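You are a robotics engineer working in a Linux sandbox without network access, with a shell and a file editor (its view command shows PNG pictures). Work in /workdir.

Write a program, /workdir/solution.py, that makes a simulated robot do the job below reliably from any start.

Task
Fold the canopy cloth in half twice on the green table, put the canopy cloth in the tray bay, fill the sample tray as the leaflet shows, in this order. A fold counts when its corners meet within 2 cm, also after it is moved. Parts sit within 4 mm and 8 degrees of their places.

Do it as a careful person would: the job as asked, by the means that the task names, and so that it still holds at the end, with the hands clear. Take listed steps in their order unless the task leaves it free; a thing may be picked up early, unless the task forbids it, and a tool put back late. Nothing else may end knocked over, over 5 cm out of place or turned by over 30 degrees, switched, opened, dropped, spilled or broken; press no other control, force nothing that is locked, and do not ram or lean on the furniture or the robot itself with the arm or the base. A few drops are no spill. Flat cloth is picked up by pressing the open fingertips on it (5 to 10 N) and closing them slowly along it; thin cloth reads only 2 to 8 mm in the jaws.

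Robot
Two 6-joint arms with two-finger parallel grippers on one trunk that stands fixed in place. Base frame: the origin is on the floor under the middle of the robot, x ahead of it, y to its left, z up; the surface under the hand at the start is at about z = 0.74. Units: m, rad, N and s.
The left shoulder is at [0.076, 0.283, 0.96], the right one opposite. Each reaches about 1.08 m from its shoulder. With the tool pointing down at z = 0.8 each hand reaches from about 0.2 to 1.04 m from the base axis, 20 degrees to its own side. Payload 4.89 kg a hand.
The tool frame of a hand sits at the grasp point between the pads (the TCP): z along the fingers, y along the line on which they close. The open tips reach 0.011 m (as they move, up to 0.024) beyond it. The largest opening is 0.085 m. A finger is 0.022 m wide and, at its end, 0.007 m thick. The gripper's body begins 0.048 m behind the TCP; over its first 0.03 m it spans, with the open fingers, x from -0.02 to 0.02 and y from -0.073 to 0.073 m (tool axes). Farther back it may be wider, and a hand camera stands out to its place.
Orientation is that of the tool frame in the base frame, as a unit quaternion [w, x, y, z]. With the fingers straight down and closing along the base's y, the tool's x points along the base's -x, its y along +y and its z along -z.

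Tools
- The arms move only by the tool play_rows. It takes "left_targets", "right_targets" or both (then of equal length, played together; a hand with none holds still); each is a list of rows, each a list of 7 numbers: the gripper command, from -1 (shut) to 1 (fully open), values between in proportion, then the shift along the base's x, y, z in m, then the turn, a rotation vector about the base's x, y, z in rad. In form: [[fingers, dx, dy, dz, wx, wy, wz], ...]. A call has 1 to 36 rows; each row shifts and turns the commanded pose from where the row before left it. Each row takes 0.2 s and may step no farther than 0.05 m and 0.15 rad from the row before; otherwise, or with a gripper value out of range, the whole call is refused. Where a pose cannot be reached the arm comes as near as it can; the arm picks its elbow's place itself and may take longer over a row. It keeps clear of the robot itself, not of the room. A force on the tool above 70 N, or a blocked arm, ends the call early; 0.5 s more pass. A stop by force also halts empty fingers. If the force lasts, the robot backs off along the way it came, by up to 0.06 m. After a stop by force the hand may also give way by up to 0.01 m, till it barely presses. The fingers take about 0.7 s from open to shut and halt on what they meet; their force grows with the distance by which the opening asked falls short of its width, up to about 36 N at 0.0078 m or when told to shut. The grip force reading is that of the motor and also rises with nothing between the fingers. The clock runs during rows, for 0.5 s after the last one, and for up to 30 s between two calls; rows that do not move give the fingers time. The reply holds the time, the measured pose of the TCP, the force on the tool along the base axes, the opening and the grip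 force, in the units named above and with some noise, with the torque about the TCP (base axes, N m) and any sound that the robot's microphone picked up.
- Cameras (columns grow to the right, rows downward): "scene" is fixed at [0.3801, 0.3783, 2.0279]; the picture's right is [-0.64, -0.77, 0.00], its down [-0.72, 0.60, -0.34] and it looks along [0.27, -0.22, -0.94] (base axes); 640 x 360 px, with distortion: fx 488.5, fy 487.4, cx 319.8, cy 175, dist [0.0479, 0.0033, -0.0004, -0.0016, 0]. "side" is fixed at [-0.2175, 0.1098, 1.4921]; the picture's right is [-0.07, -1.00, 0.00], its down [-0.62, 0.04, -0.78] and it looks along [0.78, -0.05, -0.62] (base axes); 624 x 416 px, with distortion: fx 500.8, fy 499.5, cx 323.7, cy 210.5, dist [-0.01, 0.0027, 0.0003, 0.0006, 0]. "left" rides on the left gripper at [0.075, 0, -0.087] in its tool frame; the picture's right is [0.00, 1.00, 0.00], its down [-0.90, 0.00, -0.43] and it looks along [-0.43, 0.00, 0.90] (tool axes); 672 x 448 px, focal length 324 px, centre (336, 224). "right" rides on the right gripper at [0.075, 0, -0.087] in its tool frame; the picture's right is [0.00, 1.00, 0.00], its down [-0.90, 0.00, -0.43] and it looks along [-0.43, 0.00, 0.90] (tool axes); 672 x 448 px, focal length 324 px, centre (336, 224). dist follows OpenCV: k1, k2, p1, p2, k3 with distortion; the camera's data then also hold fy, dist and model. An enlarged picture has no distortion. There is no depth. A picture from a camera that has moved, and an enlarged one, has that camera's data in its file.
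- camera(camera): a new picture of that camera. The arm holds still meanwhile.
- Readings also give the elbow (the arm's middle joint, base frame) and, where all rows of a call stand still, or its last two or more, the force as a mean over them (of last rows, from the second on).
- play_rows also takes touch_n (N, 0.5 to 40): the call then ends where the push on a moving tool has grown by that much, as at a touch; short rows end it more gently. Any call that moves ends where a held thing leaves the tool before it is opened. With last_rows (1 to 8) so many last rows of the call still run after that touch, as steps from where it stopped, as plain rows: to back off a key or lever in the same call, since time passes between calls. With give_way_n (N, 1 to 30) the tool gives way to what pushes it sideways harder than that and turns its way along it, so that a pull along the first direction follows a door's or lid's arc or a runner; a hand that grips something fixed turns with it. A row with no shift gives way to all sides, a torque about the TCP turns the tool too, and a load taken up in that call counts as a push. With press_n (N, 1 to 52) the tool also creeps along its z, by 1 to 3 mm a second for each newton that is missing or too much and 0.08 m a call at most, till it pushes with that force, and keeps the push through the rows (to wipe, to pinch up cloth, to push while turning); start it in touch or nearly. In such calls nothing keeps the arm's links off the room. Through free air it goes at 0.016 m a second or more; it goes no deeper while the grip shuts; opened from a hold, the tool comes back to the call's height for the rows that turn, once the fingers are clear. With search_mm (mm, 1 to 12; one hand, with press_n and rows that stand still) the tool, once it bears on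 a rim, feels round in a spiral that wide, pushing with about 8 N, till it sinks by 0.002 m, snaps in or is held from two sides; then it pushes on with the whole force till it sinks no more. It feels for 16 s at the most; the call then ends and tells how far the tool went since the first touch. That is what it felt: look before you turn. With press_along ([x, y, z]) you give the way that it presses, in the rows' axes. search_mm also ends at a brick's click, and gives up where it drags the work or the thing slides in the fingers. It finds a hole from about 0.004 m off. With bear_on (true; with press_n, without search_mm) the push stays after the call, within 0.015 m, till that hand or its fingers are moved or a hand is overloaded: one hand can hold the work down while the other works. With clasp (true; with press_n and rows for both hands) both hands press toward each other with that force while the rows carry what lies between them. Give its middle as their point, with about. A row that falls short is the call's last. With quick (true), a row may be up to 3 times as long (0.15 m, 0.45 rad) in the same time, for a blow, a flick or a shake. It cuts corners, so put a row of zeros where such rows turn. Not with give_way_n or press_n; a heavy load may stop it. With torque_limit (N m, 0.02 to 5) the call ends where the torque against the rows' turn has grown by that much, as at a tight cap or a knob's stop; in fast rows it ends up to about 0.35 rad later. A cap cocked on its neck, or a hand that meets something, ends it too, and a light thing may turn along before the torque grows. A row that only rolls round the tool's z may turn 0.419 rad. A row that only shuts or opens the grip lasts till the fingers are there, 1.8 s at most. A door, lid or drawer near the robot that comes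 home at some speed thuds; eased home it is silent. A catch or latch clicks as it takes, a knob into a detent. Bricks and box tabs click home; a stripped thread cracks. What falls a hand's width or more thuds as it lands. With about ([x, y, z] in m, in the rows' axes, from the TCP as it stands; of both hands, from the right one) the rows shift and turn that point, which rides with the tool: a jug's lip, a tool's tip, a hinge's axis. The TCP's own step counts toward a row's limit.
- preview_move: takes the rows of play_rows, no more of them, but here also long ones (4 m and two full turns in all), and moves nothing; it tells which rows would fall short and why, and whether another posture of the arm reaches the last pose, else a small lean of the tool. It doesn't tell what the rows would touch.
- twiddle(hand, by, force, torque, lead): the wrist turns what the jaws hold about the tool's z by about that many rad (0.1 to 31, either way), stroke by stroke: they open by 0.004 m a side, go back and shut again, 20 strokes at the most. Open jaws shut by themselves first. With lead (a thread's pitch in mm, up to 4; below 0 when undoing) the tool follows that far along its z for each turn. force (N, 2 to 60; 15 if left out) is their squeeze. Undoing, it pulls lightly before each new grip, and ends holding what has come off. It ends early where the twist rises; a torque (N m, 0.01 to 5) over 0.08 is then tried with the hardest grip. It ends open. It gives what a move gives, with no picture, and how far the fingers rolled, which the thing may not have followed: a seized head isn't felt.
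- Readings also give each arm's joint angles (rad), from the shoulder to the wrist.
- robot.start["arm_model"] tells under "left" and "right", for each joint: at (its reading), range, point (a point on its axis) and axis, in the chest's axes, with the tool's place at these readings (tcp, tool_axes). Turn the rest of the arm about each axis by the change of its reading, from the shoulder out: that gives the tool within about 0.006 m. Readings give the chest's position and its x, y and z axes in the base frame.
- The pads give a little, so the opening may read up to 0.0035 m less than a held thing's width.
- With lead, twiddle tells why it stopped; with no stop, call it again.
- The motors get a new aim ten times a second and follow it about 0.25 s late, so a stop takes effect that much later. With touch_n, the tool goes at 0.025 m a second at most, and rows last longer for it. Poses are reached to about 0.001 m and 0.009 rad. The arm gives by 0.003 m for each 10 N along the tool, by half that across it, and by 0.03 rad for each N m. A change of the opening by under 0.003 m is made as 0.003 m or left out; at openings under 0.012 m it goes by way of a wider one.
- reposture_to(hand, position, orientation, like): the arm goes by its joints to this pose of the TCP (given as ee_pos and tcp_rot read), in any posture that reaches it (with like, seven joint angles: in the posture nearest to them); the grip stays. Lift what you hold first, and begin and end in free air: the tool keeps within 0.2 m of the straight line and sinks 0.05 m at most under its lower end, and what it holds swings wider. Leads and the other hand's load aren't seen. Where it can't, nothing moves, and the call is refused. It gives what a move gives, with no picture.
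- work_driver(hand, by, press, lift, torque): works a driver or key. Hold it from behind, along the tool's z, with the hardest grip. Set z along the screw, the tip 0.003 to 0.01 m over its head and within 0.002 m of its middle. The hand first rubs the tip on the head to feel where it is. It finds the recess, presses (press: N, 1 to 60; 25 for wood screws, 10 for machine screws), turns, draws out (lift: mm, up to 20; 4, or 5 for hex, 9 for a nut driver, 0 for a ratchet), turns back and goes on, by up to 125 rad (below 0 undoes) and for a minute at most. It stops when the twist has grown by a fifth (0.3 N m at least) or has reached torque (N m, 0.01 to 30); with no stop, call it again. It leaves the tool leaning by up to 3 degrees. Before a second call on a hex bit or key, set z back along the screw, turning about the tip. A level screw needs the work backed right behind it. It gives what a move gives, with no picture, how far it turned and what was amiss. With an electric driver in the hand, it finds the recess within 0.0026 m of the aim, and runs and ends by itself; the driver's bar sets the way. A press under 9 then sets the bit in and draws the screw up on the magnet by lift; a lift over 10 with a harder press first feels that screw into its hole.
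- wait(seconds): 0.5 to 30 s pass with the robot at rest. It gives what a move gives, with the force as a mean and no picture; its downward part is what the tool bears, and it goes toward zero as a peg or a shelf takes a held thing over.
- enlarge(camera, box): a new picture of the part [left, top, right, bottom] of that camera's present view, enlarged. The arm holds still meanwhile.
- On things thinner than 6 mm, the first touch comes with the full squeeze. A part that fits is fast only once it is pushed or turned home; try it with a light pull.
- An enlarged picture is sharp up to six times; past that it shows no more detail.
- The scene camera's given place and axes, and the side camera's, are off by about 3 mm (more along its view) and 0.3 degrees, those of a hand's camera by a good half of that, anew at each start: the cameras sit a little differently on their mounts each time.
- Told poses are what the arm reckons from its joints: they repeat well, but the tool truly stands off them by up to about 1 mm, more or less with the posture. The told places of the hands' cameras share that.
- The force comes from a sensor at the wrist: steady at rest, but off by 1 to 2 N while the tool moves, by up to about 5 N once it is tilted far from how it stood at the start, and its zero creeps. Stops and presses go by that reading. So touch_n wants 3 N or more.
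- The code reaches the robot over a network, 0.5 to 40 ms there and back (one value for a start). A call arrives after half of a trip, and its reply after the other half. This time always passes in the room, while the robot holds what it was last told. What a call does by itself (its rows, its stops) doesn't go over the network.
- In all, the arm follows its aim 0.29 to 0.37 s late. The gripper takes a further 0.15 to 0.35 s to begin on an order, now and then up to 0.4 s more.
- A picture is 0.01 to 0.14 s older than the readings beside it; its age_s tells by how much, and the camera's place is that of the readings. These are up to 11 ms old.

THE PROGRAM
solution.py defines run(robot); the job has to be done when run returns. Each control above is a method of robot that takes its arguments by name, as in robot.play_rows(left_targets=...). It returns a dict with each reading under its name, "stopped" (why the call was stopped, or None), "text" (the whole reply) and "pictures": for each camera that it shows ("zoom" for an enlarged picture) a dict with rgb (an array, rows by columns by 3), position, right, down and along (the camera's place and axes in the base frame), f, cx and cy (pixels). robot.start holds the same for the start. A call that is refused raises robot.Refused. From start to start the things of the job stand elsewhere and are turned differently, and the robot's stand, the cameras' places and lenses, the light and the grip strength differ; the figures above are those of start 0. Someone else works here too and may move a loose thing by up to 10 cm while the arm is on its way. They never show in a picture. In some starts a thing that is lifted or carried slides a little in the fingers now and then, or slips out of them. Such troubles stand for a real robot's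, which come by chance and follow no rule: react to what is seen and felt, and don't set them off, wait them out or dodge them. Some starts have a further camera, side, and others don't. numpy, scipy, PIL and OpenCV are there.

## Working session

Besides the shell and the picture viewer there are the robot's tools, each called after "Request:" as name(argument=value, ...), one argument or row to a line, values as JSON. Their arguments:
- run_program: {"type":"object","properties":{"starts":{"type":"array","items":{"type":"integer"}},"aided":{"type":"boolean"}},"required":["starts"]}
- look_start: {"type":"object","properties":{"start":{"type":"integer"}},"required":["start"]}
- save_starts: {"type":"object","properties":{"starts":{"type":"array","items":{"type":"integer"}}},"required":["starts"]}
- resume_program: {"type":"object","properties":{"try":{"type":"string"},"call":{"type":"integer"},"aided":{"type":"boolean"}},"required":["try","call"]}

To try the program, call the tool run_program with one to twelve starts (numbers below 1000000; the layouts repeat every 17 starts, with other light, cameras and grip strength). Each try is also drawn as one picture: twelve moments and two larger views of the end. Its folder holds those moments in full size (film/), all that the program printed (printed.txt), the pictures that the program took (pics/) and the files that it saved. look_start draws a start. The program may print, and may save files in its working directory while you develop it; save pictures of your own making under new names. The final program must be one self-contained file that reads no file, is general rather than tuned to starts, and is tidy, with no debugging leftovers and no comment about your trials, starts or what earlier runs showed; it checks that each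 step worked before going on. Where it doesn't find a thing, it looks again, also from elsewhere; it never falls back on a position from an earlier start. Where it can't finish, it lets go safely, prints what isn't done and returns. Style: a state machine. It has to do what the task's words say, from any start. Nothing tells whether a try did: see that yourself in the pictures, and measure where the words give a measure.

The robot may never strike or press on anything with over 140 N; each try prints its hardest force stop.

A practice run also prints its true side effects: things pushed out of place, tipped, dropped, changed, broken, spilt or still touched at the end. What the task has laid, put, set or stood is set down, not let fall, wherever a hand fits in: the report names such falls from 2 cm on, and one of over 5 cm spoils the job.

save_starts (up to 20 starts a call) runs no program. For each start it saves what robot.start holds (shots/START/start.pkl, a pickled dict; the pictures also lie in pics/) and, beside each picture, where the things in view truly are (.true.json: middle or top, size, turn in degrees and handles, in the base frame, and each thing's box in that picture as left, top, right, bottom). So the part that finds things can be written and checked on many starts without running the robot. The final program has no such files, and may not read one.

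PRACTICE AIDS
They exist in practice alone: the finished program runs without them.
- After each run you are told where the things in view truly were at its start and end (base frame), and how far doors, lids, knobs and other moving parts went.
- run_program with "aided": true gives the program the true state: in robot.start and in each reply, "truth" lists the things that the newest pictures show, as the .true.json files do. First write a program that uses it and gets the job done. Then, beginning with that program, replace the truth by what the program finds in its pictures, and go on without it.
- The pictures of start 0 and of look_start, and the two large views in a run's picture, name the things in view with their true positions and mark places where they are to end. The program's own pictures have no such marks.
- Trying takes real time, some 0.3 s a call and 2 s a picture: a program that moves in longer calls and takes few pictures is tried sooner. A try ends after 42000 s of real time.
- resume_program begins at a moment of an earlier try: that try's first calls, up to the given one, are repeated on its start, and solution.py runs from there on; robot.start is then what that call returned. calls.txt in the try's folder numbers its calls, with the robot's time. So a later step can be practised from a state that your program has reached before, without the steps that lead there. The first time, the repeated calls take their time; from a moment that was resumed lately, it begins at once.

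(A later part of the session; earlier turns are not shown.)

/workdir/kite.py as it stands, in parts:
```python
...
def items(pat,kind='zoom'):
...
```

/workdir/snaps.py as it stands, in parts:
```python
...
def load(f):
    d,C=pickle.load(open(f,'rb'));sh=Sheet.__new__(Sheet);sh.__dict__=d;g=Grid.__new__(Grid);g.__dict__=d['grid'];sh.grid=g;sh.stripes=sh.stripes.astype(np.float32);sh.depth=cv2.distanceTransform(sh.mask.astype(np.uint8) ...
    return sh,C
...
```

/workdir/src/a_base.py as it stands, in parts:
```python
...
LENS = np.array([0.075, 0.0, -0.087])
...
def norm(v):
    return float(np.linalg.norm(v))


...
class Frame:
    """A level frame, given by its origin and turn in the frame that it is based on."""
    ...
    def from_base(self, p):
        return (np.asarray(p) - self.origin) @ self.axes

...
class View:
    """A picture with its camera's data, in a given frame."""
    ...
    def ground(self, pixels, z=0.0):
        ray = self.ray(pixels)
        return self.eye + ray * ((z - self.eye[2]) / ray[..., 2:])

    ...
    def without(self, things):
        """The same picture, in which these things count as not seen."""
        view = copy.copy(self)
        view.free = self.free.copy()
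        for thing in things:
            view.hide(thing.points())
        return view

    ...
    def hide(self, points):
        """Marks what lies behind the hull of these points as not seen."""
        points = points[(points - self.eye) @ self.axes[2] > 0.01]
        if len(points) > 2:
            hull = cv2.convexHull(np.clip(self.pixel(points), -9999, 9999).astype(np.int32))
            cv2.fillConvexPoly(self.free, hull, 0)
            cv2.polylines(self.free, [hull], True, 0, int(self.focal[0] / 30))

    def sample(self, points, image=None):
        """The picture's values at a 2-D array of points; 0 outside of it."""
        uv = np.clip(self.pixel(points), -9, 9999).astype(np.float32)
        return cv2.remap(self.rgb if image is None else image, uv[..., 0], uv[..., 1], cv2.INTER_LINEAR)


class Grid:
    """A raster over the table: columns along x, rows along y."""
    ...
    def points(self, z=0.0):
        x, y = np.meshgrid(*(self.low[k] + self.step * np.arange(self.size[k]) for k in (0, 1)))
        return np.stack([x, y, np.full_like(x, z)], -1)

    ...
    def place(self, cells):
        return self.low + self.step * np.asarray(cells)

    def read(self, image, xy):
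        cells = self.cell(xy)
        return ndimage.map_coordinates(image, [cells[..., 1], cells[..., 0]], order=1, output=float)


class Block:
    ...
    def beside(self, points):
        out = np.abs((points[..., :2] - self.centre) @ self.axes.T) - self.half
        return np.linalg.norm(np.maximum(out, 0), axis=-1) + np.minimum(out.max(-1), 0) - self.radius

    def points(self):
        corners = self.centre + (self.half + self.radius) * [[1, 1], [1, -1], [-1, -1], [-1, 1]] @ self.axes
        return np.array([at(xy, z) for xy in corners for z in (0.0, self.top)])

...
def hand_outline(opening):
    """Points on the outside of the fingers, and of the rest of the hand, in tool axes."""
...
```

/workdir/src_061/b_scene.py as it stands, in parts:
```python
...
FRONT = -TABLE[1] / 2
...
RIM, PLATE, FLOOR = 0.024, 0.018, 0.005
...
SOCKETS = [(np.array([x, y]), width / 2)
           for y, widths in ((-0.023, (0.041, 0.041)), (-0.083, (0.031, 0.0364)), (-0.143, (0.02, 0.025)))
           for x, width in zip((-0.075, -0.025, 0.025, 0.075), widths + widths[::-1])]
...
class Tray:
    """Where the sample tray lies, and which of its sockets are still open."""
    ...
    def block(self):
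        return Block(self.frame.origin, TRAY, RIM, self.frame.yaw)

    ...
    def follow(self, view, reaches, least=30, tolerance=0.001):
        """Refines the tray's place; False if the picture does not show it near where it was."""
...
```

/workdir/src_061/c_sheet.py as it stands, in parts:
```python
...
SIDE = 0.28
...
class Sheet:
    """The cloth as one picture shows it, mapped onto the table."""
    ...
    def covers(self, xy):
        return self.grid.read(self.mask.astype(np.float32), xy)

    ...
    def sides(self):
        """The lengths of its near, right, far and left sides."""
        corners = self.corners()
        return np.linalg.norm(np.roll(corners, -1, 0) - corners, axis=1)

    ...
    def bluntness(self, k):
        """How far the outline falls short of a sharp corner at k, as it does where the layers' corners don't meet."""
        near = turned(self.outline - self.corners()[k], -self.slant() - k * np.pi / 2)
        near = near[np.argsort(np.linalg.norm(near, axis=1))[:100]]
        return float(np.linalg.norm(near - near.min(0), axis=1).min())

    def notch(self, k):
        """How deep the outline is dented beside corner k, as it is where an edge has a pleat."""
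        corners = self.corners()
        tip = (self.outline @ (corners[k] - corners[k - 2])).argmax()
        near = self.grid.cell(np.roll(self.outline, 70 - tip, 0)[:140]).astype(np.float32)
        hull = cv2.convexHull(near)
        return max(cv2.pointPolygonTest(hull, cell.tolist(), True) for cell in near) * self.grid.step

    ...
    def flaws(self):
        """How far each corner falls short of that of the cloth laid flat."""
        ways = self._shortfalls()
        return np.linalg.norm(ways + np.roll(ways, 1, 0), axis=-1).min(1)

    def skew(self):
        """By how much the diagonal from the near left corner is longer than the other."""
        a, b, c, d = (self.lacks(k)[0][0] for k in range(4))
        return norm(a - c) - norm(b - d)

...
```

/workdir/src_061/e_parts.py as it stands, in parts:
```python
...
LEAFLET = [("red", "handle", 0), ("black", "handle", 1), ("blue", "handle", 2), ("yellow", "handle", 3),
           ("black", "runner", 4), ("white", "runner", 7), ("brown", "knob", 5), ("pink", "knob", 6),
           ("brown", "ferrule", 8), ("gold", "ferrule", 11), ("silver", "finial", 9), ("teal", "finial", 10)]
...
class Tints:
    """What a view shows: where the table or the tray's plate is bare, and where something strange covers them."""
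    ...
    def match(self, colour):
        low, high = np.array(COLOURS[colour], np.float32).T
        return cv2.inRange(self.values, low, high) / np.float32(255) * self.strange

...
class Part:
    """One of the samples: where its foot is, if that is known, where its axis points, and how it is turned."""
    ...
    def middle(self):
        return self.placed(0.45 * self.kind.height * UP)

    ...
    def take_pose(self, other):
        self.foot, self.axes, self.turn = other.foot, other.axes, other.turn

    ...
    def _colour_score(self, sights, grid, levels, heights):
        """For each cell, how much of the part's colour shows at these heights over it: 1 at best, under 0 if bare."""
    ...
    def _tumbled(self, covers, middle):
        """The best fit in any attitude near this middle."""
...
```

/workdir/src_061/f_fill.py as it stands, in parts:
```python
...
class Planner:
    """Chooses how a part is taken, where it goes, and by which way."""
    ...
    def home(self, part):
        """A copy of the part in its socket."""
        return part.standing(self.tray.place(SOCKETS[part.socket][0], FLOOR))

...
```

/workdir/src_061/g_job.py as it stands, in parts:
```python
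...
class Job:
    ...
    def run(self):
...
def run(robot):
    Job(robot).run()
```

```bash
cd /workdir && sed -n 1,326p src/e_parts.py
```

```text
# ---------------------------------------------------------------- seeing the parts

class Kind:
    """A sort of part, made of convex pieces of (height, radius) in mm.

    Upright, the fingertips go down to hold; toppled, it is taken at its waist.
    It looks the same after a turn by period, or after any turn if that is None.
    """

    def __init__(self, pieces, hold, waist, period=None):
        self.pieces = [np.vstack([Edges.ring((0, 0), r, z, 32).points for z, r in piece]) / 1000 for piece in pieces]
        self.z, self.r = np.vstack(pieces).T / 1000
        self.height, self.radius = self.z[-1], self.r.max()
        self.hold, self.waist, self.period = hold, waist, period
        self.width = 2 * max(np.interp(hold, self.z, self.r), self.r[self.z >= hold].max())
        self.skin = np.vstack([Edges.ring((0, 0), np.interp(z, self.z, self.r), z, 12).points
                               for z in np.union1d(self.z, np.linspace(0, self.height, 8))])


KINDS = {
    "handle": Kind([[(0, 20), (76, 20), (78, 18.8)]], 0.055, 0.03, 2 * np.pi),
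    "runner": Kind([[(0, 14), (2, 15), (7, 15), (12, 10)], [(14, 9), (41, 9)], [(42, 11.2), (45, 11.2)]], 0.028, 0.023, np.pi / 4),
    "knob": Kind([[(0, 17.3), (18, 18), (25, 17.4), (31, 13.7), (36, 7.5), (38, 1)]], 0.01, 0.016),
    "ferrule": Kind([[(0, 9), (3, 9.4), (12, 9.5), (25, 8.7), (40, 7), (55, 5)]], 0.009, 0.016),
    "finial": Kind([[(0, 12), (17, 12), (22, 11), (26, 8.3), (29, 4.3), (30, 1)]], 0.007, 0.013),
}

# Bounds of log(red / green), log(blue / green) and log(brightness), each less that of the table.
COLOURS = {
    "red": [(0.9, 3.0), (-0.4, 0.5), (-3.0, 0.2)],
    "black": [(-0.25, 0.35), (-0.25, 0.5), (-4.0, -0.9)],
    "blue": [(-1.0, 0.1), (0.55, 2.0), (-2.0, 0.3)],
    "yellow": [(0.25, 0.7), (-3.0, -0.6), (-1.2, 0.5)],
    "white": [(0.1, 0.4), (0.05, 0.42), (-0.6, 2.0)],
    "brown": [(0.35, 0.8), (-0.4, 0.28), (-1.6, 0.2)],
    "pink": [(0.5, 0.95), (0.33, 0.8), (-0.6, 1.0)],
    "gold": [(0.1, 0.7), (-3.0, -0.5), (-1.8, 0.3)],
    "silver": [(0.1, 0.4), (0.05, 0.45), (-0.7, 2.0)],
    "teal": [(-1.5, -0.2), (0.1, 0.55), (-1.2, 0.4)],
}

# The leaflet's steps: each part with its socket. The handles' buttons face the tray's label.
LEAFLET = [("red", "handle", 0), ("black", "handle", 1), ("blue", "handle", 2), ("yellow", "handle", 3),
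           ("black", "runner", 4), ("white", "runner", 7), ("brown", "knob", 5), ("pink", "knob", 6),
           ("brown", "ferrule", 8), ("gold", "ferrule", 11), ("silver", "finial", 9), ("teal", "finial", 10)]
BUTTON_HEADING = -np.pi / 2

# Half of the wire clip on a handle's top, whose closed end points to the button.
CLIP = np.array([(8.5, 0), (7.5, 4), (4.5, 6.5), (1, 7.3), (-3.5, 6.5), (-6.5, 4.7), (-8.3, 3), (-10.3, 4.5)]) / 1000


class Tints:
    """What a view shows: where the table or the tray's plate is bare, and where something strange covers them."""

    def __init__(self, view, tray, things=()):
        self.view, self.plate = view.without(things), Block(tray.frame.origin, TRAY, PLATE, tray.frame.yaw)
        self.shades = np.sqrt(cv2.GaussianBlur(view.rgb.astype(np.float32), (0, 0), 1.0) / 255)
        green, colours = greenness(view.rgb), log_colours(view.rgb, 0.7)
        pixels = np.stack(np.meshgrid(np.arange(view.width), np.arange(view.height)), -1)
        if (green > 0.7).mean() > 0.05:
            tray.table_colour = np.median(colours[green > 0.7], 0)
        red, mid, blue = (colours - tray.table_colour).transpose(2, 0, 1)
        self.values = np.stack([red - mid, blue - mid, (red + mid + blue) / 3], -1)
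        plate, vague = self._on_tray(tray, pixels)
        on_table = inside(view.ground(pixels), TABLE - 0.008) & (view.ray(pixels)[..., 2] < 0)
        self.judged = (on_table & ~vague | (green > 0.7)).astype(np.float32)
        self.bare = np.maximum(green * (self.values[..., 2] > -1.0), plate) * self.judged
        self.strange = self.judged - self.bare

    def _on_tray(self, tray, pixels):
        """The pixels that show the bare plate, and those of the tray on which a part would not stand out."""
        spots = tray.frame.from_base(self.view.ground(pixels, PLATE))[..., :2]
        over = inside(spots, TRAY + 0.008) | inside(tray.frame.from_base(self.view.ground(pixels)), TRAY + 0.004)
        label = inside(spots, (0.103, 0.018), (0, -0.171))
        plain = inside(spots, (0.186, 0.172), (0, -0.086)) & ~label
        for centre, radius in SOCKETS:
            plain[over] &= np.linalg.norm(spots[over] - centre, axis=-1) > radius + 0.002
        sample = self.values[plain & (self.view.free > 0)]
        off = self.values - (np.median(sample, 0) if len(sample) > 200 else [0.25, 0.28, -0.2])
        tint = np.hypot(off[..., 0], off[..., 1])
        clear = (tint > 0.3 + 0.25 * label) | (off[..., 2] > 0.3) & ~label
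        cloth = (spots[..., 1] > -0.005) & (off[..., 1] - off[..., 0] > 0.15)
        return plain & (tint < 0.2) & (np.abs(off[..., 2] + 0.25) < 0.55), over & (cloth | ~plain & ~clear)

    def match(self, colour):
        low, high = np.array(COLOURS[colour], np.float32).T
        return cv2.inRange(self.values, low, high) / np.float32(255) * self.strange

    def strange_area(self, centre, reach):
        """How much of the table around centre is covered by something unknown."""
        grid = Grid(centre[:2] - reach, centre[:2] + reach, 0.002)
        points = grid.points()
        covered = self.view.shows(points) & (self.view.sample(points, self.strange) > 0.7) & inside(points, TABLE - 0.03)
        return ndimage.binary_opening(covered, iterations=2).sum() * grid.step ** 2


class Part:
    """One of the samples: where its foot is, if that is known, where its axis points, and how it is turned."""

    SLIDING, RISING, TUMBLING = np.array([1, 1, 0, 0, 0]), np.array([1, 1, 1, 0, 0]), np.ones(5)

    def __init__(self, colour, kind, socket):
        self.name, self.colour, self.kind, self.socket = f"{colour} {kind}", colour, KINDS[kind], socket
        self.foot, self.axes, self.turn = None, np.eye(3), None
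        self.seated = self.doubtful = False
        self.not_at = []

    def placed(self, points):
        return self.foot + np.asarray(points) @ self.axes.T

    def points(self):
        return self.placed(self.kind.skin)

    def middle(self):
        return self.placed(0.45 * self.kind.height * UP)

    def tilt(self):
        return float(np.arccos(np.clip(self.axes[2, 2], -1, 1)))

    def upright(self):
        return self.tilt() < 0.2

    def block(self):
        span = self.kind.height * self.axes[:2, 2]
        return Block(self.foot[:2] + span / 2, (norm(span), 0.0), self.points()[:, 2].max(), heading(span), self.kind.radius)

    def posed(self, middle, axes):
        """A copy of the part with its middle there."""
        part = copy.copy(self)
        part.foot, part.axes, part.turn = middle - 0.45 * self.kind.height * axes[:, 2], axes, None
        return part

    def standing(self, foot):
        return self.posed(foot + 0.45 * self.kind.height * UP, np.eye(3))

    def inverted(self):
        return self.posed(self.placed(0.55 * self.kind.height * UP), self.axes * [1, -1, -1])

    def take_pose(self, other):
        self.foot, self.axes, self.turn = other.foot, other.axes, other.turn

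    # -- fitting its outline

    def _nudged(self, change):
        """A copy that is shifted, and tipped so that its ends shift by as much, about its middle."""
        spin = Rotation.from_rotvec(self.axes[:, :2] @ change[3:] / (0.5 * self.kind.height))
        return self.posed(self.middle() + change[:3], spin.as_matrix() @ self.axes)

    def _outline(self, view, spacing):
        """Points on its outline in the view, in its own axes, and their outward normals in the picture."""
        rims = []
        for piece in self.kind.pieces:
            pixels = view.pixel(self.placed(piece))
            order = cv2.convexHull(pixels.astype(np.float32), returnPoints=False)[:, 0]
            sides = pixels[np.roll(order, -1)] - pixels[order]
            lengths = np.linalg.norm(sides, axis=1) + 1e-9
            rims.append((piece[order], pixels[order], sides[:, ::-1] * [1, -1] / lengths[:, None], lengths))
        found = []
        for points, _, normals, lengths in rims:
            marks = np.interp(np.arange(0, lengths.sum(), spacing), np.cumsum([0, *lengths]), np.arange(len(lengths) + 1))
            k = marks.astype(int) % len(lengths)
            points = points[k] + (marks % 1)[:, None] * (np.roll(points, -1, 0) - points)[k]
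            pixels = view.pixel(self.placed(points))[:, None]
            outer = np.all([((pixels - corners) * out).sum(-1).max(1) > -0.3 for _, corners, out, _ in rims], 0)
            found.append(np.hstack([points, normals[k]])[outer])
        return np.hsplit(np.vstack(found), [3])

    def _probe(self, tints, cover, reach):
        """Across each point of its outline, how well the edge would fit at 81 steps; and the steps per change of pose."""
        view = tints.view
        scale = view.focal[0] / max((self.middle() - view.eye) @ view.axes[2], 0.05)
        points, normals = self._outline(view, 0.0015 * scale)
        pixels, step = view.pixel(self.placed(points)), scale * reach / 28
        probes = (pixels[:, None] + step * np.arange(-40, 41)[:, None] * normals[:, None]).astype(np.float32)
        shades, cover, free = (cv2.remap(image, probes, None, cv2.INTER_LINEAR) for image in (tints.shades, cover, view.free))
        blur = max(0.8, 1.0 / step)
        slope = np.linalg.norm(ndimage.gaussian_filter1d(shades, blur, 1, order=1), axis=-1) * blur
        edge = np.clip((slope - ndimage.gaussian_filter1d(slope, 3 * blur, 1)) / 0.008 - 0.25, 0, 1)
        edge = ndimage.gaussian_filter1d(ndimage.maximum_filter1d(edge, 5, 1), 1.5, 1)
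        band = int(np.clip(0.003 * scale / step, 4, 12))
        region = ndimage.correlate1d(cover, [1 / band] * band + [0] + [-1 / band] * band, 1)
        seen = ndimage.minimum_filter1d(free, 9, 1) * (tints.plate.gap(self.placed(points)) > 0)[:, None]
        moves = [((view.pixel(self._nudged(1e-4 * way).placed(points)) - pixels) * normals).sum(1) for way in np.eye(5)]
        return seen * (edge + 0.6 * region) / 1.6, seen[:, 40], np.array(moves) / (1e-4 * step)

    def fitted(self, sights, reaches, freedom):
        """A copy of the part whose outline fits these (Tints, cover) best, near its pose; and how well, 1 at best."""
        part, score, chance = self, 0.0, np.random.default_rng(0)
        sights = [(tints, cover) for tints, cover in sights if tints.view.frames(self.points())]
        for reach in reaches if sights else ():
            merits, seen, moves = zip(*[part._probe(tints, cover, reach) for tints, cover in sights])
            merits, seen, moves = np.vstack(merits), np.concatenate(seen), np.hstack(moves)
            best, spread = np.zeros(5), 0.35 * reach * freedom
            for _ in range(4):
                changes = np.vstack([best, best + spread * chance.standard_normal((200, 5))])
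                steps = np.clip(np.rint(40 + changes @ moves), 0, 80).astype(int)
                scores = merits[np.arange(len(merits)), steps].sum(1) / max(seen.sum(), 0.4 * len(seen))
                scores -= 0.02 * (np.linalg.norm(changes, axis=1) / reach) ** 2
                best, score, spread = changes[scores.argmax()], scores.max(), 0.45 * spread
            part = part._nudged(best)
        return part, float(score)

    def covers(self, sights):
        """Each of these Tints with a picture of how likely the part is what it shows."""
        return [(tints, 0.4 * tints.strange + 0.6 * tints.match(self.colour)) for tints in sights]

    # -- finding it

    def _colour_score(self, sights, grid, levels, heights):
        """For each cell, how much of the part's colour shows at these heights over it: 1 at best, under 0 if bare."""
        total, weight = 0.0, 0.0
        near, wide = 0.4 * self.kind.radius / grid.step, int(6 * (self.kind.radius + self.kind.height / 4) / grid.step)
        for tints in sights:
            layers = np.dstack([tints.match(self.colour), tints.bare, tints.judged]) * tints.view.free[..., None]
            for z in heights:
                hits, bare, seen = tints.view.sample(grid.points() + (levels + z)[..., None] * UP, layers).transpose(2, 0, 1)
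                total += cv2.GaussianBlur(hits - 0.7 * bare, (0, 0), near) - 2 * cv2.blur(hits, (wide, wide))
                weight += cv2.GaussianBlur(seen, (0, 0), near)
        return total / np.maximum(weight, len(heights))

    def find(self, sights, tray):
        """Puts the part, upright, where its colour and shape show best; False if they show nowhere."""
        grid = Grid([-0.3, FRONT], TABLE / 2, 0.003)
        points, covers = grid.points(), self.covers(sights)
        levels = PLATE * (tray.block().beside(points) < 0)
        score = np.maximum(*(self._colour_score(sights, grid, levels, heights)
                             for heights in (np.array([0.3, 0.6, 0.9]) * self.kind.height, [self.kind.radius])))
        for spot in self.not_at:
            score[np.linalg.norm(points[..., :2] - spot[:2], axis=-1) < 0.025] = 0
        found = []
        for _ in range(4):
            _, top, _, cell = cv2.minMaxLoc(score)
            if top < 0.08:
                break
            part, shape = self.standing(at(grid.place(cell), levels[cell[::-1]])).fitted(covers, (0.02, 0.01), self.SLIDING)
            unmoved = self.foot is not None and norm((part.foot - self.foot)[:2]) < 0.01
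            found.append((top + shape + 0.3 * (unmoved and top + shape > 0.55), unmoved, part))
            score[np.linalg.norm(points[..., :2] - grid.place(cell), axis=-1) < 0.025] = 0
        if not found:
            self.foot, self.doubtful, self.not_at = None, True, []
            return False
        merit, unmoved, part = max(found, key=lambda entry: entry[0])
        self.doubtful |= merit < 0.55 or self.foot is not None and not unmoved
        self.take_pose(part)
        return True

    def _likely_middle(self, covers):
        """The point near its place on which the pictures agree best that the part is there."""
        grid = Grid(self.middle()[:2] - 0.051, self.middle()[:2] + 0.051, 0.003)
        cells = np.array([grid.points(z) for z in np.arange(0.003, 0.08, 0.003)])
        votes = sum(tints.view.sample(cells.reshape(-1, cells.shape[2], 3), (cover - 2 * tints.bare) * tints.view.free)
                    for tints, cover in covers).reshape(cells.shape[:3])
        votes = ndimage.gaussian_filter(np.maximum(votes, 0) ** 2, 0.3 * self.kind.radius / grid.step)
        labels, _ = ndimage.label(votes >= 0.6 * votes.max())
        return cells[labels == labels.flat[votes.argmax()]].mean(0)

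    def _tumbled(self, covers, middle):
        """The best fit in any attitude near this middle."""
        starts = [Rotation.from_euler("yz", [tilt, 360 * k / count], degrees=True).as_matrix()
                  for tilt, count in ((0, 1), (45, 6), (90, 12), (135, 6), (180, 1)) for k in range(count)]
        parts = [self.posed(middle, axes) for axes in starts]
        for reaches, kept in (((0.014, 0.01), 7), ((0.01, 0.006, 0.004), 3), ((0.004, 0.003), 1)):
            fits = sorted((part.fitted(covers, reaches, self.TUMBLING) for part in parts), key=lambda fit: -fit[1])
            parts = [part for part, _ in fits[:kept]]
        return fits[0]

    def examine(self, sights, tray):
        """Finds how the part lies near its place from close pictures from several sides; gives how well that fits.

        Little shows of a part in a socket, so other attitudes have to fit clearly better than that one.
        """
        covers = self.covers(sights)
        sunk = [self.standing(tray.place(SOCKETS[k][0], FLOOR)) for k in tray.open if SOCKETS[k][1] > self.kind.radius]
        fits = [part.fitted(covers, (0.006, 0.003), self.RISING) for part in sunk if norm((part.foot - self.middle())[:2]) < 0.03]
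        fits = [(part, 1.2 * score) for part, score in fits]
        around = [self.middle() + at(0.015 * toward(k * np.pi / 3), 0) for k in range(6)]
        for middle in [self._likely_middle(covers), self.middle(), *around]:
            fits.append(self._tumbled(covers, middle))
            part, score = max(fits, key=lambda fit: fit[1])
            if score > 0.6:
                break
        self.take_pose(part)
        return score

    # -- its turn

    def read_turn(self, view):
        """Reads its turn off a close picture; False if it is a handle whose top does not show there."""
        if self.kind is KINDS["runner"]:
            self.turn = self.notch_turn(view)
        if self.kind is KINDS["handle"]:
            self.turn, shine = self.clip_turn(view)
            return shine > 0.06
        return True

    def clip_turn(self, view):
        """Where the wire clip on a handle's top points, and how clearly it shows."""
        half = np.vstack([np.linspace(a, b, 4) for a, b in zip(CLIP, CLIP[1:])])
        wire = np.vstack([half, half * [1, -1]])
        grid = Grid([-0.015] * 2, [0.015] * 2, 0.0002)
        top = cv2.GaussianBlur(view.sample(self.placed(grid.points(self.kind.height - 0.001)), brightness(view.rgb)), (0, 0), 0.8)
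        top = cv2.GaussianBlur(ndimage.grey_closing(top, 11) - ndimage.grey_opening(top, 11), (0, 0), 1.5)
        shifts = Grid([-0.0024] * 2, [0.0024] * 2, 0.0003).points()[..., :2].reshape(-1, 1, 2)
        shine, turn = max((grid.read(top, shifts + turned(wire, turn)).mean(1).max(), turn)
                          for turn in np.radians(np.arange(0, 360, 1.5)))
        return turn, shine - np.median(top)

    def notch_turn(self, view):
        """Where one of the eight notches in a runner's foot points."""
        ring = Edges.ring(self.foot, 0.0138, self.foot[2] + 0.005, 192)
        angles = np.arctan2(ring.normals[:, 1], ring.normals[:, 0])
        facing = np.clip(np.cos(angles - heading(view.eye - self.foot)) + 0.5, 0, 1)
        shade = view.sample(ring.points[None], log_colours(view.rgb, 1.0))[0].mean(-1)
        shade = (shade - ndimage.uniform_filter1d(shade, 24, mode="wrap")) * facing
        return float(np.angle(-shade @ np.exp(8j * angles))) / 8


def find_parts(parts, views, tray, things):
    """Finds the loose parts, the biggest first; what a found one covers counts no more for the others."""
    sights = [Tints(view, tray, things + [part for part in parts if part.seated]) for view in views]
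    for part in sorted(parts, key=lambda part: (-part.kind.radius * part.kind.height, part.colour == "black")):
        if not part.seated and part.find(sights, tray):
            for tints in sights:
                tints.view.hide(part.middle() + 0.85 * (part.points() - part.middle()))
```

```bash
cd /workdir && python - <<'E'
import cv2,numpy as np
ims=[cv2.imread('runs/061_start977/pics/%d_right.png'%n) for n in (575,577,579,581,583,585)]
cv2.imwrite('tmp/a.png',np.vstack([np.hstack(ims[:3]),np.hstack(ims[3:])]))
E
```

```text
(no output)
```

View /workdir/tmp/a.png

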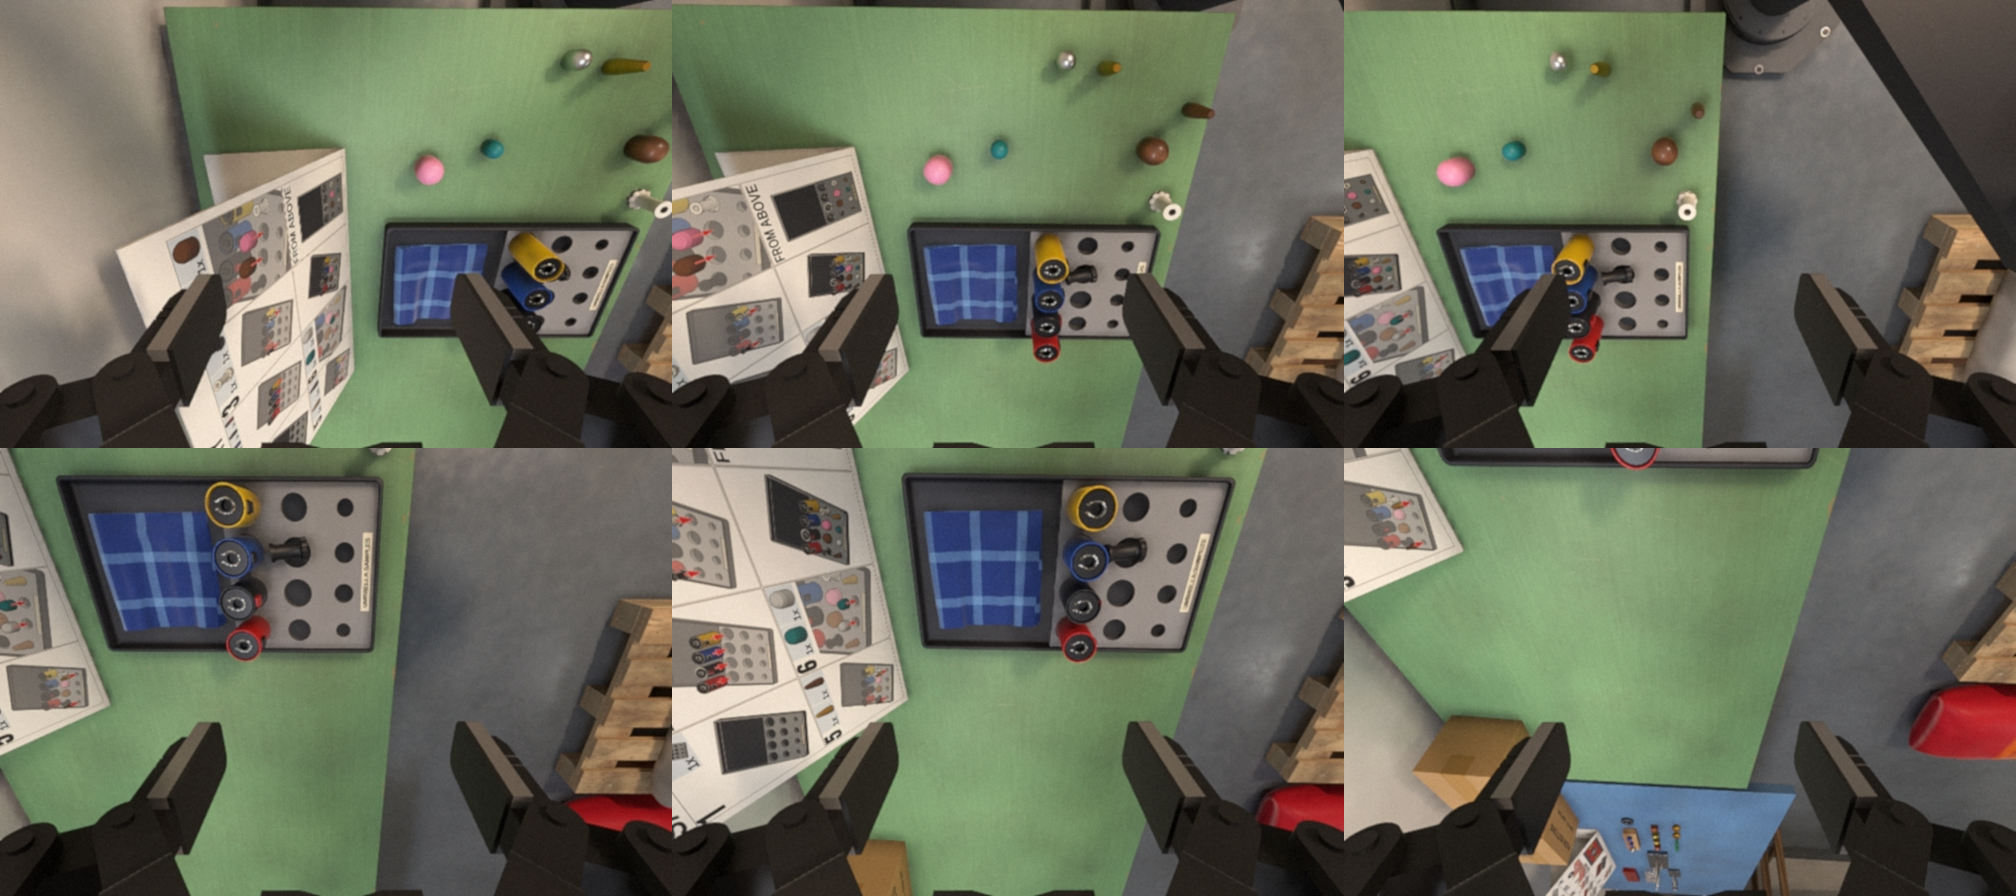

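```bash
cd /workdir && cat > pic.py <<'E'
# load pictures of a clean run: view(run,n), frame(start)
import json,glob,cv2,numpy as np,sys,os
g={};exec(compile(''.join(open('/workdir/src/'+f).read() for f in 'a_base.py b_scene.py c_sheet.py d_cloth.py e_parts.py f_fill.py g_job.py'.split()),'src','exec'),g);globals().update({k:v for k,v in g.items() if k!='run'})
np.set_printoptions(precision=3,suppress=True,linewidth=200)
def frame(n):
    l=n%17
    top,yaw=((.94,.11),-90) if l in(2,10,13) else ((.94,.16),-90) if l in(4,11) else ((.94,.06),-90) if l in(6,12) else ((.919,.226),-135) if l==5 else ((.919,.156),-135)
    return Frame([*top,.74],np.radians(yaw))
def view(run,n):
    f=glob.glob('%s/pics/%03d_*.json'%(run,n))[0];d=json.load(open(f));d['rgb']=cv2.imread(f[:-4]+'png')[...,::-1].copy()
    return View(d,frame(int(run.split('start')[1])))
def pics(run): return sorted((int(os.path.basename(f).split('_')[0]),f.split('_')[-1][:-5]) for f in glob.glob(run+'/pics/*.json'))
def mont(ims,cols,f='/workdir/tmp/a.png'):
    ims=ims+[np.zeros_like(ims[0])]*(-len(ims)%cols);cv2.imwrite(f,np.vstack([np.hstack(ims[k:k+cols]) for k in range(0,len(ims),cols)]))
E
cat > t80.py <<'E'
from pic import *
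R='runs/061_start977'
def hid(v):
    ax=np.array([[0,1,0],[-.9,0,-.43],[-.43,0,.9]]);A=v.axes.T@ax;p=v.eye-A@LENS
    fingers,body=hand_outline(.085)
    for part in (fingers, body[body[:, 0] < 0.02]):
        for side in (-1, 1): v.hide(p+part[part[:,1]*side>=0]@A.T)
    return v
V=[hid(view(R,n)) for n in (575,577,579,581,583,585)]
tray=Tray();tray.frame=Frame([.225,-.118,0],0);parts=[Part(*s) for s in LEAFLET];P=Planner(None,tray)
for p in parts[:4]: p.seated=True;p.take_pose(P.home(p));tray.open.discard(p.socket)
print(tray.follow(V[3].without(parts[:4]),(0.006,0.003,0.0015),18),tray.frame.origin)
for p in parts[:4]: p.take_pose(P.home(p))
S=[Tints(v,tray,parts[:4]) for v in V];part=parts[4]
if __name__=='__main__':
  print('true',frame(977).from_base([.606,.113,.764]))
  grid=Grid([.1,FRONT],[.36,.08],.003);pts=grid.points();lv=PLATE*(tray.block().beside(pts)<0)
  for h in (np.array([0.3, 0.6, 0.9])*part.kind.height,[part.kind.radius],[.006]):
    sc=part._colour_score(S,grid,lv,h);_,top,_,c=cv2.minMaxLoc(sc);print(top,grid.place(c))
  mont([np.uint8(x)[:240,40:420] for t in S[3:5] for x in (t.view.rgb[...,::-1],np.dstack([t.match('black'),t.bare*.5,t.strange])*255*t.view.free[...,None])],2)
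E
python t80.py; grep -n "SOCKETS =" -A4 src/b_scene.py; grep -n "^PLATE\|^FLOOR\|^RIM\|PLATE," src/b_scene.py | head -3
```

```text
True [ 0.224 -0.116  0.   ]
true [ 0.252 -0.191  0.024]
0.0 [ 0.181 -0.085]
0.0 [ 0.151 -0.136]
0.0 [ 0.145 -0.133]
12:SOCKETS = [(np.array([x, y]), width / 2)
13-           for y, widths in ((-0.023, (0.041, 0.041)), (-0.083, (0.031, 0.0364)), (-0.143, (0.02, 0.025)))
14-           for x, width in zip((-0.075, -0.025, 0.025, 0.075), widths + widths[::-1])]
15-
16-
9:RIM, PLATE, FLOOR = 0.024, 0.018, 0.005
196:                            + [Edges.line((0.09, 0.0034), (-0.09, 0.0034), PLATE, 36)]
197:                            + [Edges.line(a, b, PLATE, 8) for a, b in zip(label, label[1:] + label[:1])])
```

View /workdir/tmp/a.png

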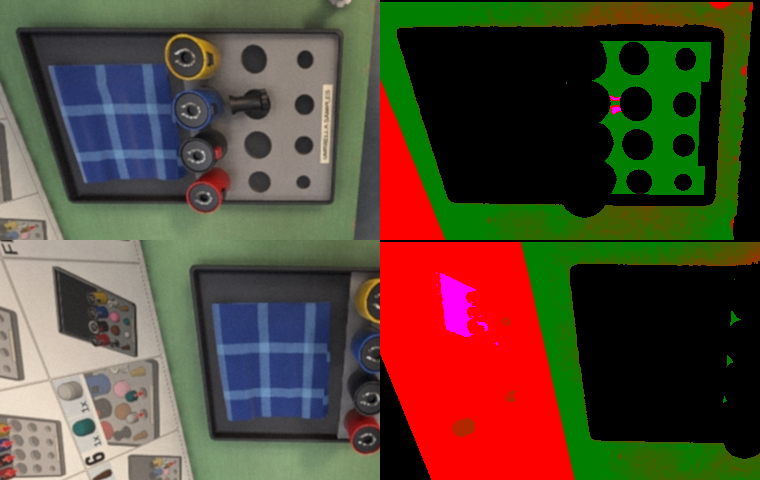

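```bash
cd /workdir && cat > t81.py <<'E'
from t80 import *
import time
cov=part.covers(S)
for k in sorted(tray.open):
    t=time.process_time();p,s=part._tumbled(cov,tray.place(SOCKETS[k][0],PLATE+.006));print(k,round(s,2),p.middle(),p.axes[:,2],round(time.process_time()-t,1))
grid=Grid([.1,FRONT],[.36,.08],.003);pts=grid.points(PLATE+.006)
tot=sum(t.view.sample(pts,t.match('black')*t.view.free) for t in S);tot=cv2.GaussianBlur(tot,(0,0),2)
for _ in range(4):
    _,top,_,c=cv2.minMaxLoc(tot);print(top,grid.place(c));tot[np.linalg.norm(pts[...,:2]-grid.place(c),axis=-1)<.025]=0
E
python t81.py; cat fake3.py | cut -c1-260 | head -40
```

```text
True [ 0.224 -0.116  0.   ]
4 0.53 [ 0.148 -0.204  0.01 ] [-0.157 -0.378 -0.912] 1.4
5 0.49 [ 0.199 -0.194  0.003] [ 0.064  0.277 -0.959] 1.2
6 0.54 [ 0.243 -0.202  0.011] [-0.56   0.008 -0.828] 1.2
7 0.36 [ 0.311 -0.199  0.011] [ 0.94   0.032 -0.34 ] 1.2
8 0.48 [ 0.137 -0.275  0.017] [0.381 0.754 0.535] 1.5
9 0.44 [ 0.201 -0.275  0.017] [-0.235  0.966 -0.11 ] 1.2
10 0.4 [ 0.246 -0.274  0.018] [ 0.108  0.97  -0.216] 1.2
11 0.32 [ 0.301 -0.278  0.025] [-0.347  0.746  0.568] 1.2
0.4740753769874573 [ 0.241 -0.175]
0.3086945116519928 [ 0.244 -0.214]
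0.08894246071577072 [0.331 0.068]
0.08480611443519592 [ 0.337 -0.286]
# dry run of the parts phase with a crude render: python3 fake3.py START
from fake import *
g={};exec(compile(open('/workdir/solution.py').read(),'solution.py','exec'),g)
os.makedirs('/workdir/tmp/f'+sys.argv[1],exist_ok=True);os.chdir('/workdir/tmp/f'+sys.argv[1])
RGB=dict(red=(170,30,35),black=(25,25,28),blue=(25,55,150),yellow=(190,160,20),white=(200,200,200),brown=(95,58,40),pink=(220,130,175),gold=(110,90,15),silver=(170,170,170),teal=(20,120,130))
for n in map(int,sys.argv[1:]):
    F=g['Frame'](*table(n));TF=g['Frame']([.225,-.118,0],0);TT={k.replace(' sample',''):t for k,t in start_truth(n).items()}
    PP=[g['Part'](*p) for p in g['LEAFLET']]
    for p in PP: p.foot=g['at'](F.from_base(TT[p.name]['centre']),0);p.axes=R.from_euler('z',np.radians(TT[p.name]['yaw'])-F.yaw).as_matrix()
    for k in eval(os.environ.get('LIE','[]')): q=PP[k].posed(g['at'](PP[k].foot,PP[k].kind.radius),R.from_euler('yz',[np.pi/2,k*2.1+n]).as_matrix());PP[k].take_pose(q)
    held=[None]
    def render(d):
        v=g['View'](d,F);u=np.stack(np.meshgrid(np.arange(672),np.arange(448)),-1);ins=g['inside'];P=v.ground(u);im=np.zeros((448,672,3),np.uint8)+70
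        im[ins(P,(1.2,.68))]=(110,150,105);im[ins(P,(.42,.3),(.05,.26))]=220
        Q=TF.from_base(v.ground(u,.018));im[ins(Q,(.212,.37))]=(60,63,72);im[ins(Q,(.2,.182),(0,-.0875))]=130
        im[ins(Q,(.0966,.0118),(0,-.1709))]=210
        for c,r in g['SOCKETS']: im[np.linalg.norm(Q[...,:2]-c,axis=-1)<r]=50
        for p in sorted(PP,key=lambda p:-np.linalg.norm(p.foot-v.eye)):
            if ((p.points()-v.eye)@v.axes[2]).min()<.02: continue
            for piece in p.kind.pieces:
                cv2.fillConvexPoly(im,cv2.convexHull((np.clip(v.pixel(p.placed(piece)),-9999,9999)*16).astype(np.int32)),RGB[p.colour],cv2.LINE_AA,4)
            if p.kind.period==2*np.pi and (v.eye-p.placed([0,0,.078]))@p.axes[:,2]>0:
                C=g['CLIP'];W=np.vstack([C[::-1]*[1,-1],C]);cv2.polylines(im,[(np.clip(v.pixel(p.placed(np.c_[W,np.full(len(W),.077)])),-9999,9999)*16).astype(np.int32)],False,(255,255,255),max(1,int(v.focal[0]/300)),cv2.LINE_AA,4)
        return cv2.GaussianBlur(im,(0,0),.7)
    fk=Fake(n,render);fk.st['left_width']=fk.st['right_width']=.085
    old=fk.play_rows
    def pr(**k):
        a=J.rig.pose('right');t=k.pop('touch_n',None)
        r=old(**k)
        if J.rig.frame.yaw and 'right_targets' in k:
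            J.rig.last=r;tip=J.rig.tip('right');w=fk.st['right_width'];b=J.rig.pose('right');h=held[0]
            if h: M=b.axes@a.axes.T;h.foot=b.p+M@(h.foot-a.p);h.axes=M@h.axes
            if h and w>h.kind.width: h.foot[2]+=max(0,(.005 if J.move.seats else 0)-h.points()[:,2].min());held[0]=None
            for p in PP:
                if not held[0] and np.linalg.norm(p.middle()-tip)<.03 and w<p.kind.width-.005: held[0]=p
            if held[0]: fk.st['right_width']=r['right_width']=held[0].kind.width-.002
            if not J.rig.reaches('right',b): print('   unreachable',J.now,b.p,np.array(J.rig.posture('right',b)[:3]))
        return r
    fk.play_rows=pr
    J=g['DJob'](fk);print('start',n);J.run(stop=('inspect_flat',));L=eval(os.environ.get('LIE','[]'));P=J.filler.parts;P[:]=[P[k] for k in L]+[p for k,p in enumerate(P) if k not in L];nx=J.next_part;J.next_part=lambda:J.finish if L and sum(p.seated for p in P)
```

```bash
cd /workdir && cat > hist61.py <<'E'
from pic import *
import pickle
from multiprocessing import Pool
def one(a):
    run,n=a;v=view(run,n)
    if abs(v.focal[0]/324/ (672/430)-1)>.06: return None
    tray=Tray();tray.frame=Frame([.225,-.118,0],0);c=v.ground(np.array([v.width/2,v.height/2]));sh=Sheet(v,c,.28,tray)
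    if not sh.found: return None
    a=sh.area/SIDE**2;d=norm(v.eye-c);r=dict(n=n,a=a,d=d,mid=sh.middle,sides=sh.sides(),B=[sh.bluntness(k) for k in range(4)])
    if sh.open: r.update(f=sh.flaws(),N=[sh.notch(k) for k in range(4)],sk=sh.skew())
    return r
if __name__=='__main__':
  for run in sorted(glob.glob('runs/'+sys.argv[1])):
    f='tmp/h_%s.pkl'%run[5:]
    if not os.path.exists(f):
        with Pool(8) as p: pickle.dump([r for r in p.map(one,[(run,n) for n,k in pics(run) if k=='zoom']) if r],open(f,'wb'))
    H=pickle.load(open(f,'rb'));out=[];cnt=0
    for i,r in enumerate(H):
        nx=H[i+1] if i+1<len(H) else {'a':0,'d':.6}
        if r['d']>.55:
            cnt+=1
            if 'f' in r and nx['a']<.7:
                out.append('(%d)'%cnt+','.join('%d'%round(f*1000)+'n'*bool(N>.0045)+'b'*bool(B>.0095>f) for f,N,B in zip(r['f'],r['N'],r['B'])));cnt=0
        elif .42<r['d']<.47: out.append('\n  #%d STRIP %s B%s'%(r['n'],(r['sides']*1000).round().astype(int).tolist(),'/'.join('%d'%round(b*1000) for b in r['B'])))
        elif r['d']<.4: out.append(('BAY' if r['mid'][0]>.15 else 'PK')+'%.2f:'%r['a']+'/'.join('%.1f'%(b*1000) for b in (r['B'][:2] if r['mid'][0]>.15 else r['B'][2:])))
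    print(run[-3:],len(H),' '.join(out))
E
python hist61.py '061*9[67][069]'
```

```text
966 31 (24)3,4,3,5 
  #350 STRIP [285, 141, 279, 140] B2/7/12/2 PK0.26:1.9/4.6 PK0.26:3.6/4.8 PK0.25:3.9/3.4 BAY0.27:2.2/4.6 BAY0.27:2.3/2.3
969 276 (40)11,4,7,13 (14)13n,2,6,11 (11)11,7,6,8n (11)12n,3,4,10 (8)10,2,5,9n (5)8n,2,3,10 (10)11,2,6,9n (8)9n,2,4,10 
  #1071 STRIP [282, 137, 279, 139] B1/3/2/12 (46)4,10,13,4 
  #1530 STRIP [285, 136, 277, 141] B5/11/1/3 (41)7n,10,14,1 (10)3,5,3,9n 
  #2028 STRIP [276, 137, 283, 139] B13/2/7/8 PK0.26:5.8/6.6 PK0.28:25.3/11.2 (33)7n,6,3,5 (5)3,2,3,8n 
  #2508 STRIP [283, 141, 279, 140] B2/3/3/3 PK0.26:11.6/8.3 PK0.26:12.3/8.5 (18)4,8n,9,5 
  #2745 STRIP [278, 137, 282, 140] B2/3/10/4 PK0.27:11.4/4.8 PK0.27:10.2/5.1 PK0.27:4.6/4.1 BAY0.27:5.6/4.5
970 149 (8)3n,0,2,6 
  #174 STRIP [286, 140, 282, 141] B3/3/2/1 PK0.27:6.4/21.0 PK0.28:5.4/21.1 (34)43,4,3,15n (8)4,2,3,4 
  #726 STRIP [281, 135, 287, 142] B3/2/4/3 PK0.27:4.2/6.7 PK0.27:4.4/7.0 PK0.26:2.6/2.4 BAY0.29:7.2/4.8 BAY0.29:6.3/4.8 (10)4,2,16,5 (6)2,11,3,2 
  #1010 STRIP [285, 134, 292, 144] B2/10/6/3 PK0.26:10.9/4.6 PK0.27:8.4/4.6 PK0.27:2.3/3.7 BAY0.28:8.5/8.7 BAY0.28:8.3/7.5 (14)7,3,3,5 
  #1245 STRIP [289, 139, 281, 141] B7/10/10/3 PK0.26:7.4/16.5 PK0.27:5.3/18.7 (15)5n,3,3,6 (2)4,5,4,4 
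  #1493 STRIP [287, 141, 283, 139] B7/4/3/3 PK0.27:26.9/6.4 PK0.28:27.4/5.9 (15)3,4,5nb,4 (3)4,3,2,6 
  #1764 STRIP [282, 139, 283, 139] B3/2/1/4 PK0.26:5.1/4.8 PK0.26:3.7/3.4 PK0.26:3.4/1.9 PK0.26:3.2/1.9 BAY0.27:3.3/5.4 BAY0.27:3.0/3.4
976 287 (6)4,1,4,10n 
  #139 STRIP [283, 141, 282, 137] B10/3/3/1 (16)8n,8b,28,6 (19)8n,10,5,5 (6)2,1,4,7n 
  #644 STRIP [284, 137, 284, 138] B8/4/6/1 PK0.26:2.7/7.6 PK0.26:3.7/7.7 (61)4,4,31,10n (10)10n,9b,5,3 (9)3,3,3,12n 
  #1589 STRIP [283, 134, 277, 138] B2/2/5/6 PK0.26:8.2/5.6 PK0.26:8.2/4.7 PK0.26:2.6/2.8 BAY0.27:2.6/9.9 BAY0.27:3.3/9.8 (10)3,6,11n,5 (2)4,9n,4,5 
  #1827 STRIP [281, 139, 279, 139] B5/7/2/2 PK0.25:2.3/7.3 PK0.26:4.0/10.6 (19)7n,9b,5,5 
  #2068 STRIP [283, 130, 276, 144] B7/6/3/2 PK0.25:8.5/7.0 PK0.25:8.7/10.6 (13)8n,6,5,4 
  #2268 STRIP [281, 136, 280, 143] B5/4/4/1 PK0.26:6.8/10.8 PK0.26:5.0/10.5 PK0.26:1.9/2.4 BAY0.27:12.4/3.9 BAY0.27:11.1/4.5 (13)9n,4,6,30 (8)24,3,2,10n (7)6n,4,4,11 (9)4,2,3,11 
  #2701 STRIP [294, 136, 285, 136] B13/10/9/9 (7)6,9n,5,6 
  #2806 STRIP [283, 138, 281, 136] B3/5/4/2 PK0.26:4.9/4.7 PK0.26:10.6/3.9 PK0.26:2.6/2.6 BAY0.27:5.2/8.2 BAY0.27:7.7/8.6 (12)4,5,7n,6 
  #3027 STRIP [281, 120, 282, 141] B2/12/9/4 (6)3,8n,9nb,4 (4)2,6n,9n,5 (5)6,8n,3,4 
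  #3220 STRIP [279, 136, 286, 140] B3/4/2/2 PK0.26:10.1/2.5 PK0.26:12.9/4.0 PK0.26:2.4/2.9 BAY0.26:9.9/6.3 BAY0.27:10.9/4.2
```

```bash
cd /workdir && cat > pk61.py <<'E'
from pic import *
import pickle
ims=[];px=int(sys.argv[2])
for run in sorted(glob.glob('runs/'+sys.argv[1])):
    H=pickle.load(open('tmp/h_%s.pkl'%run[5:],'rb'))
    for i,r in enumerate(H):
        bay=r['mid'][0]>.15
        if r['d']<.4 and (H[i-1]['d']>.42 or bay and (i+1==len(H) or H[i+1]['d']>.42)):
            v=view(run,r['n']);c=r['mid'];G=Grid(c-.092,c+.092,.184/(px+2))
            im=np.uint8(v.sample(G.points(.004)))[::-1,:,::-1][:px,:px];im=np.uint8(255*(im/255)**.75).copy();cv2.putText(im,'%s %d%s'%(run[-3:],r['n'],' bay'*int(bay)),(5,13),0,.45,(0,255,255),1);ims.append(im)
mont(ims,int(sys.argv[3]))
E
python pk61.py '061*9[67][069]' 215 8
```

```text
(no output)
```

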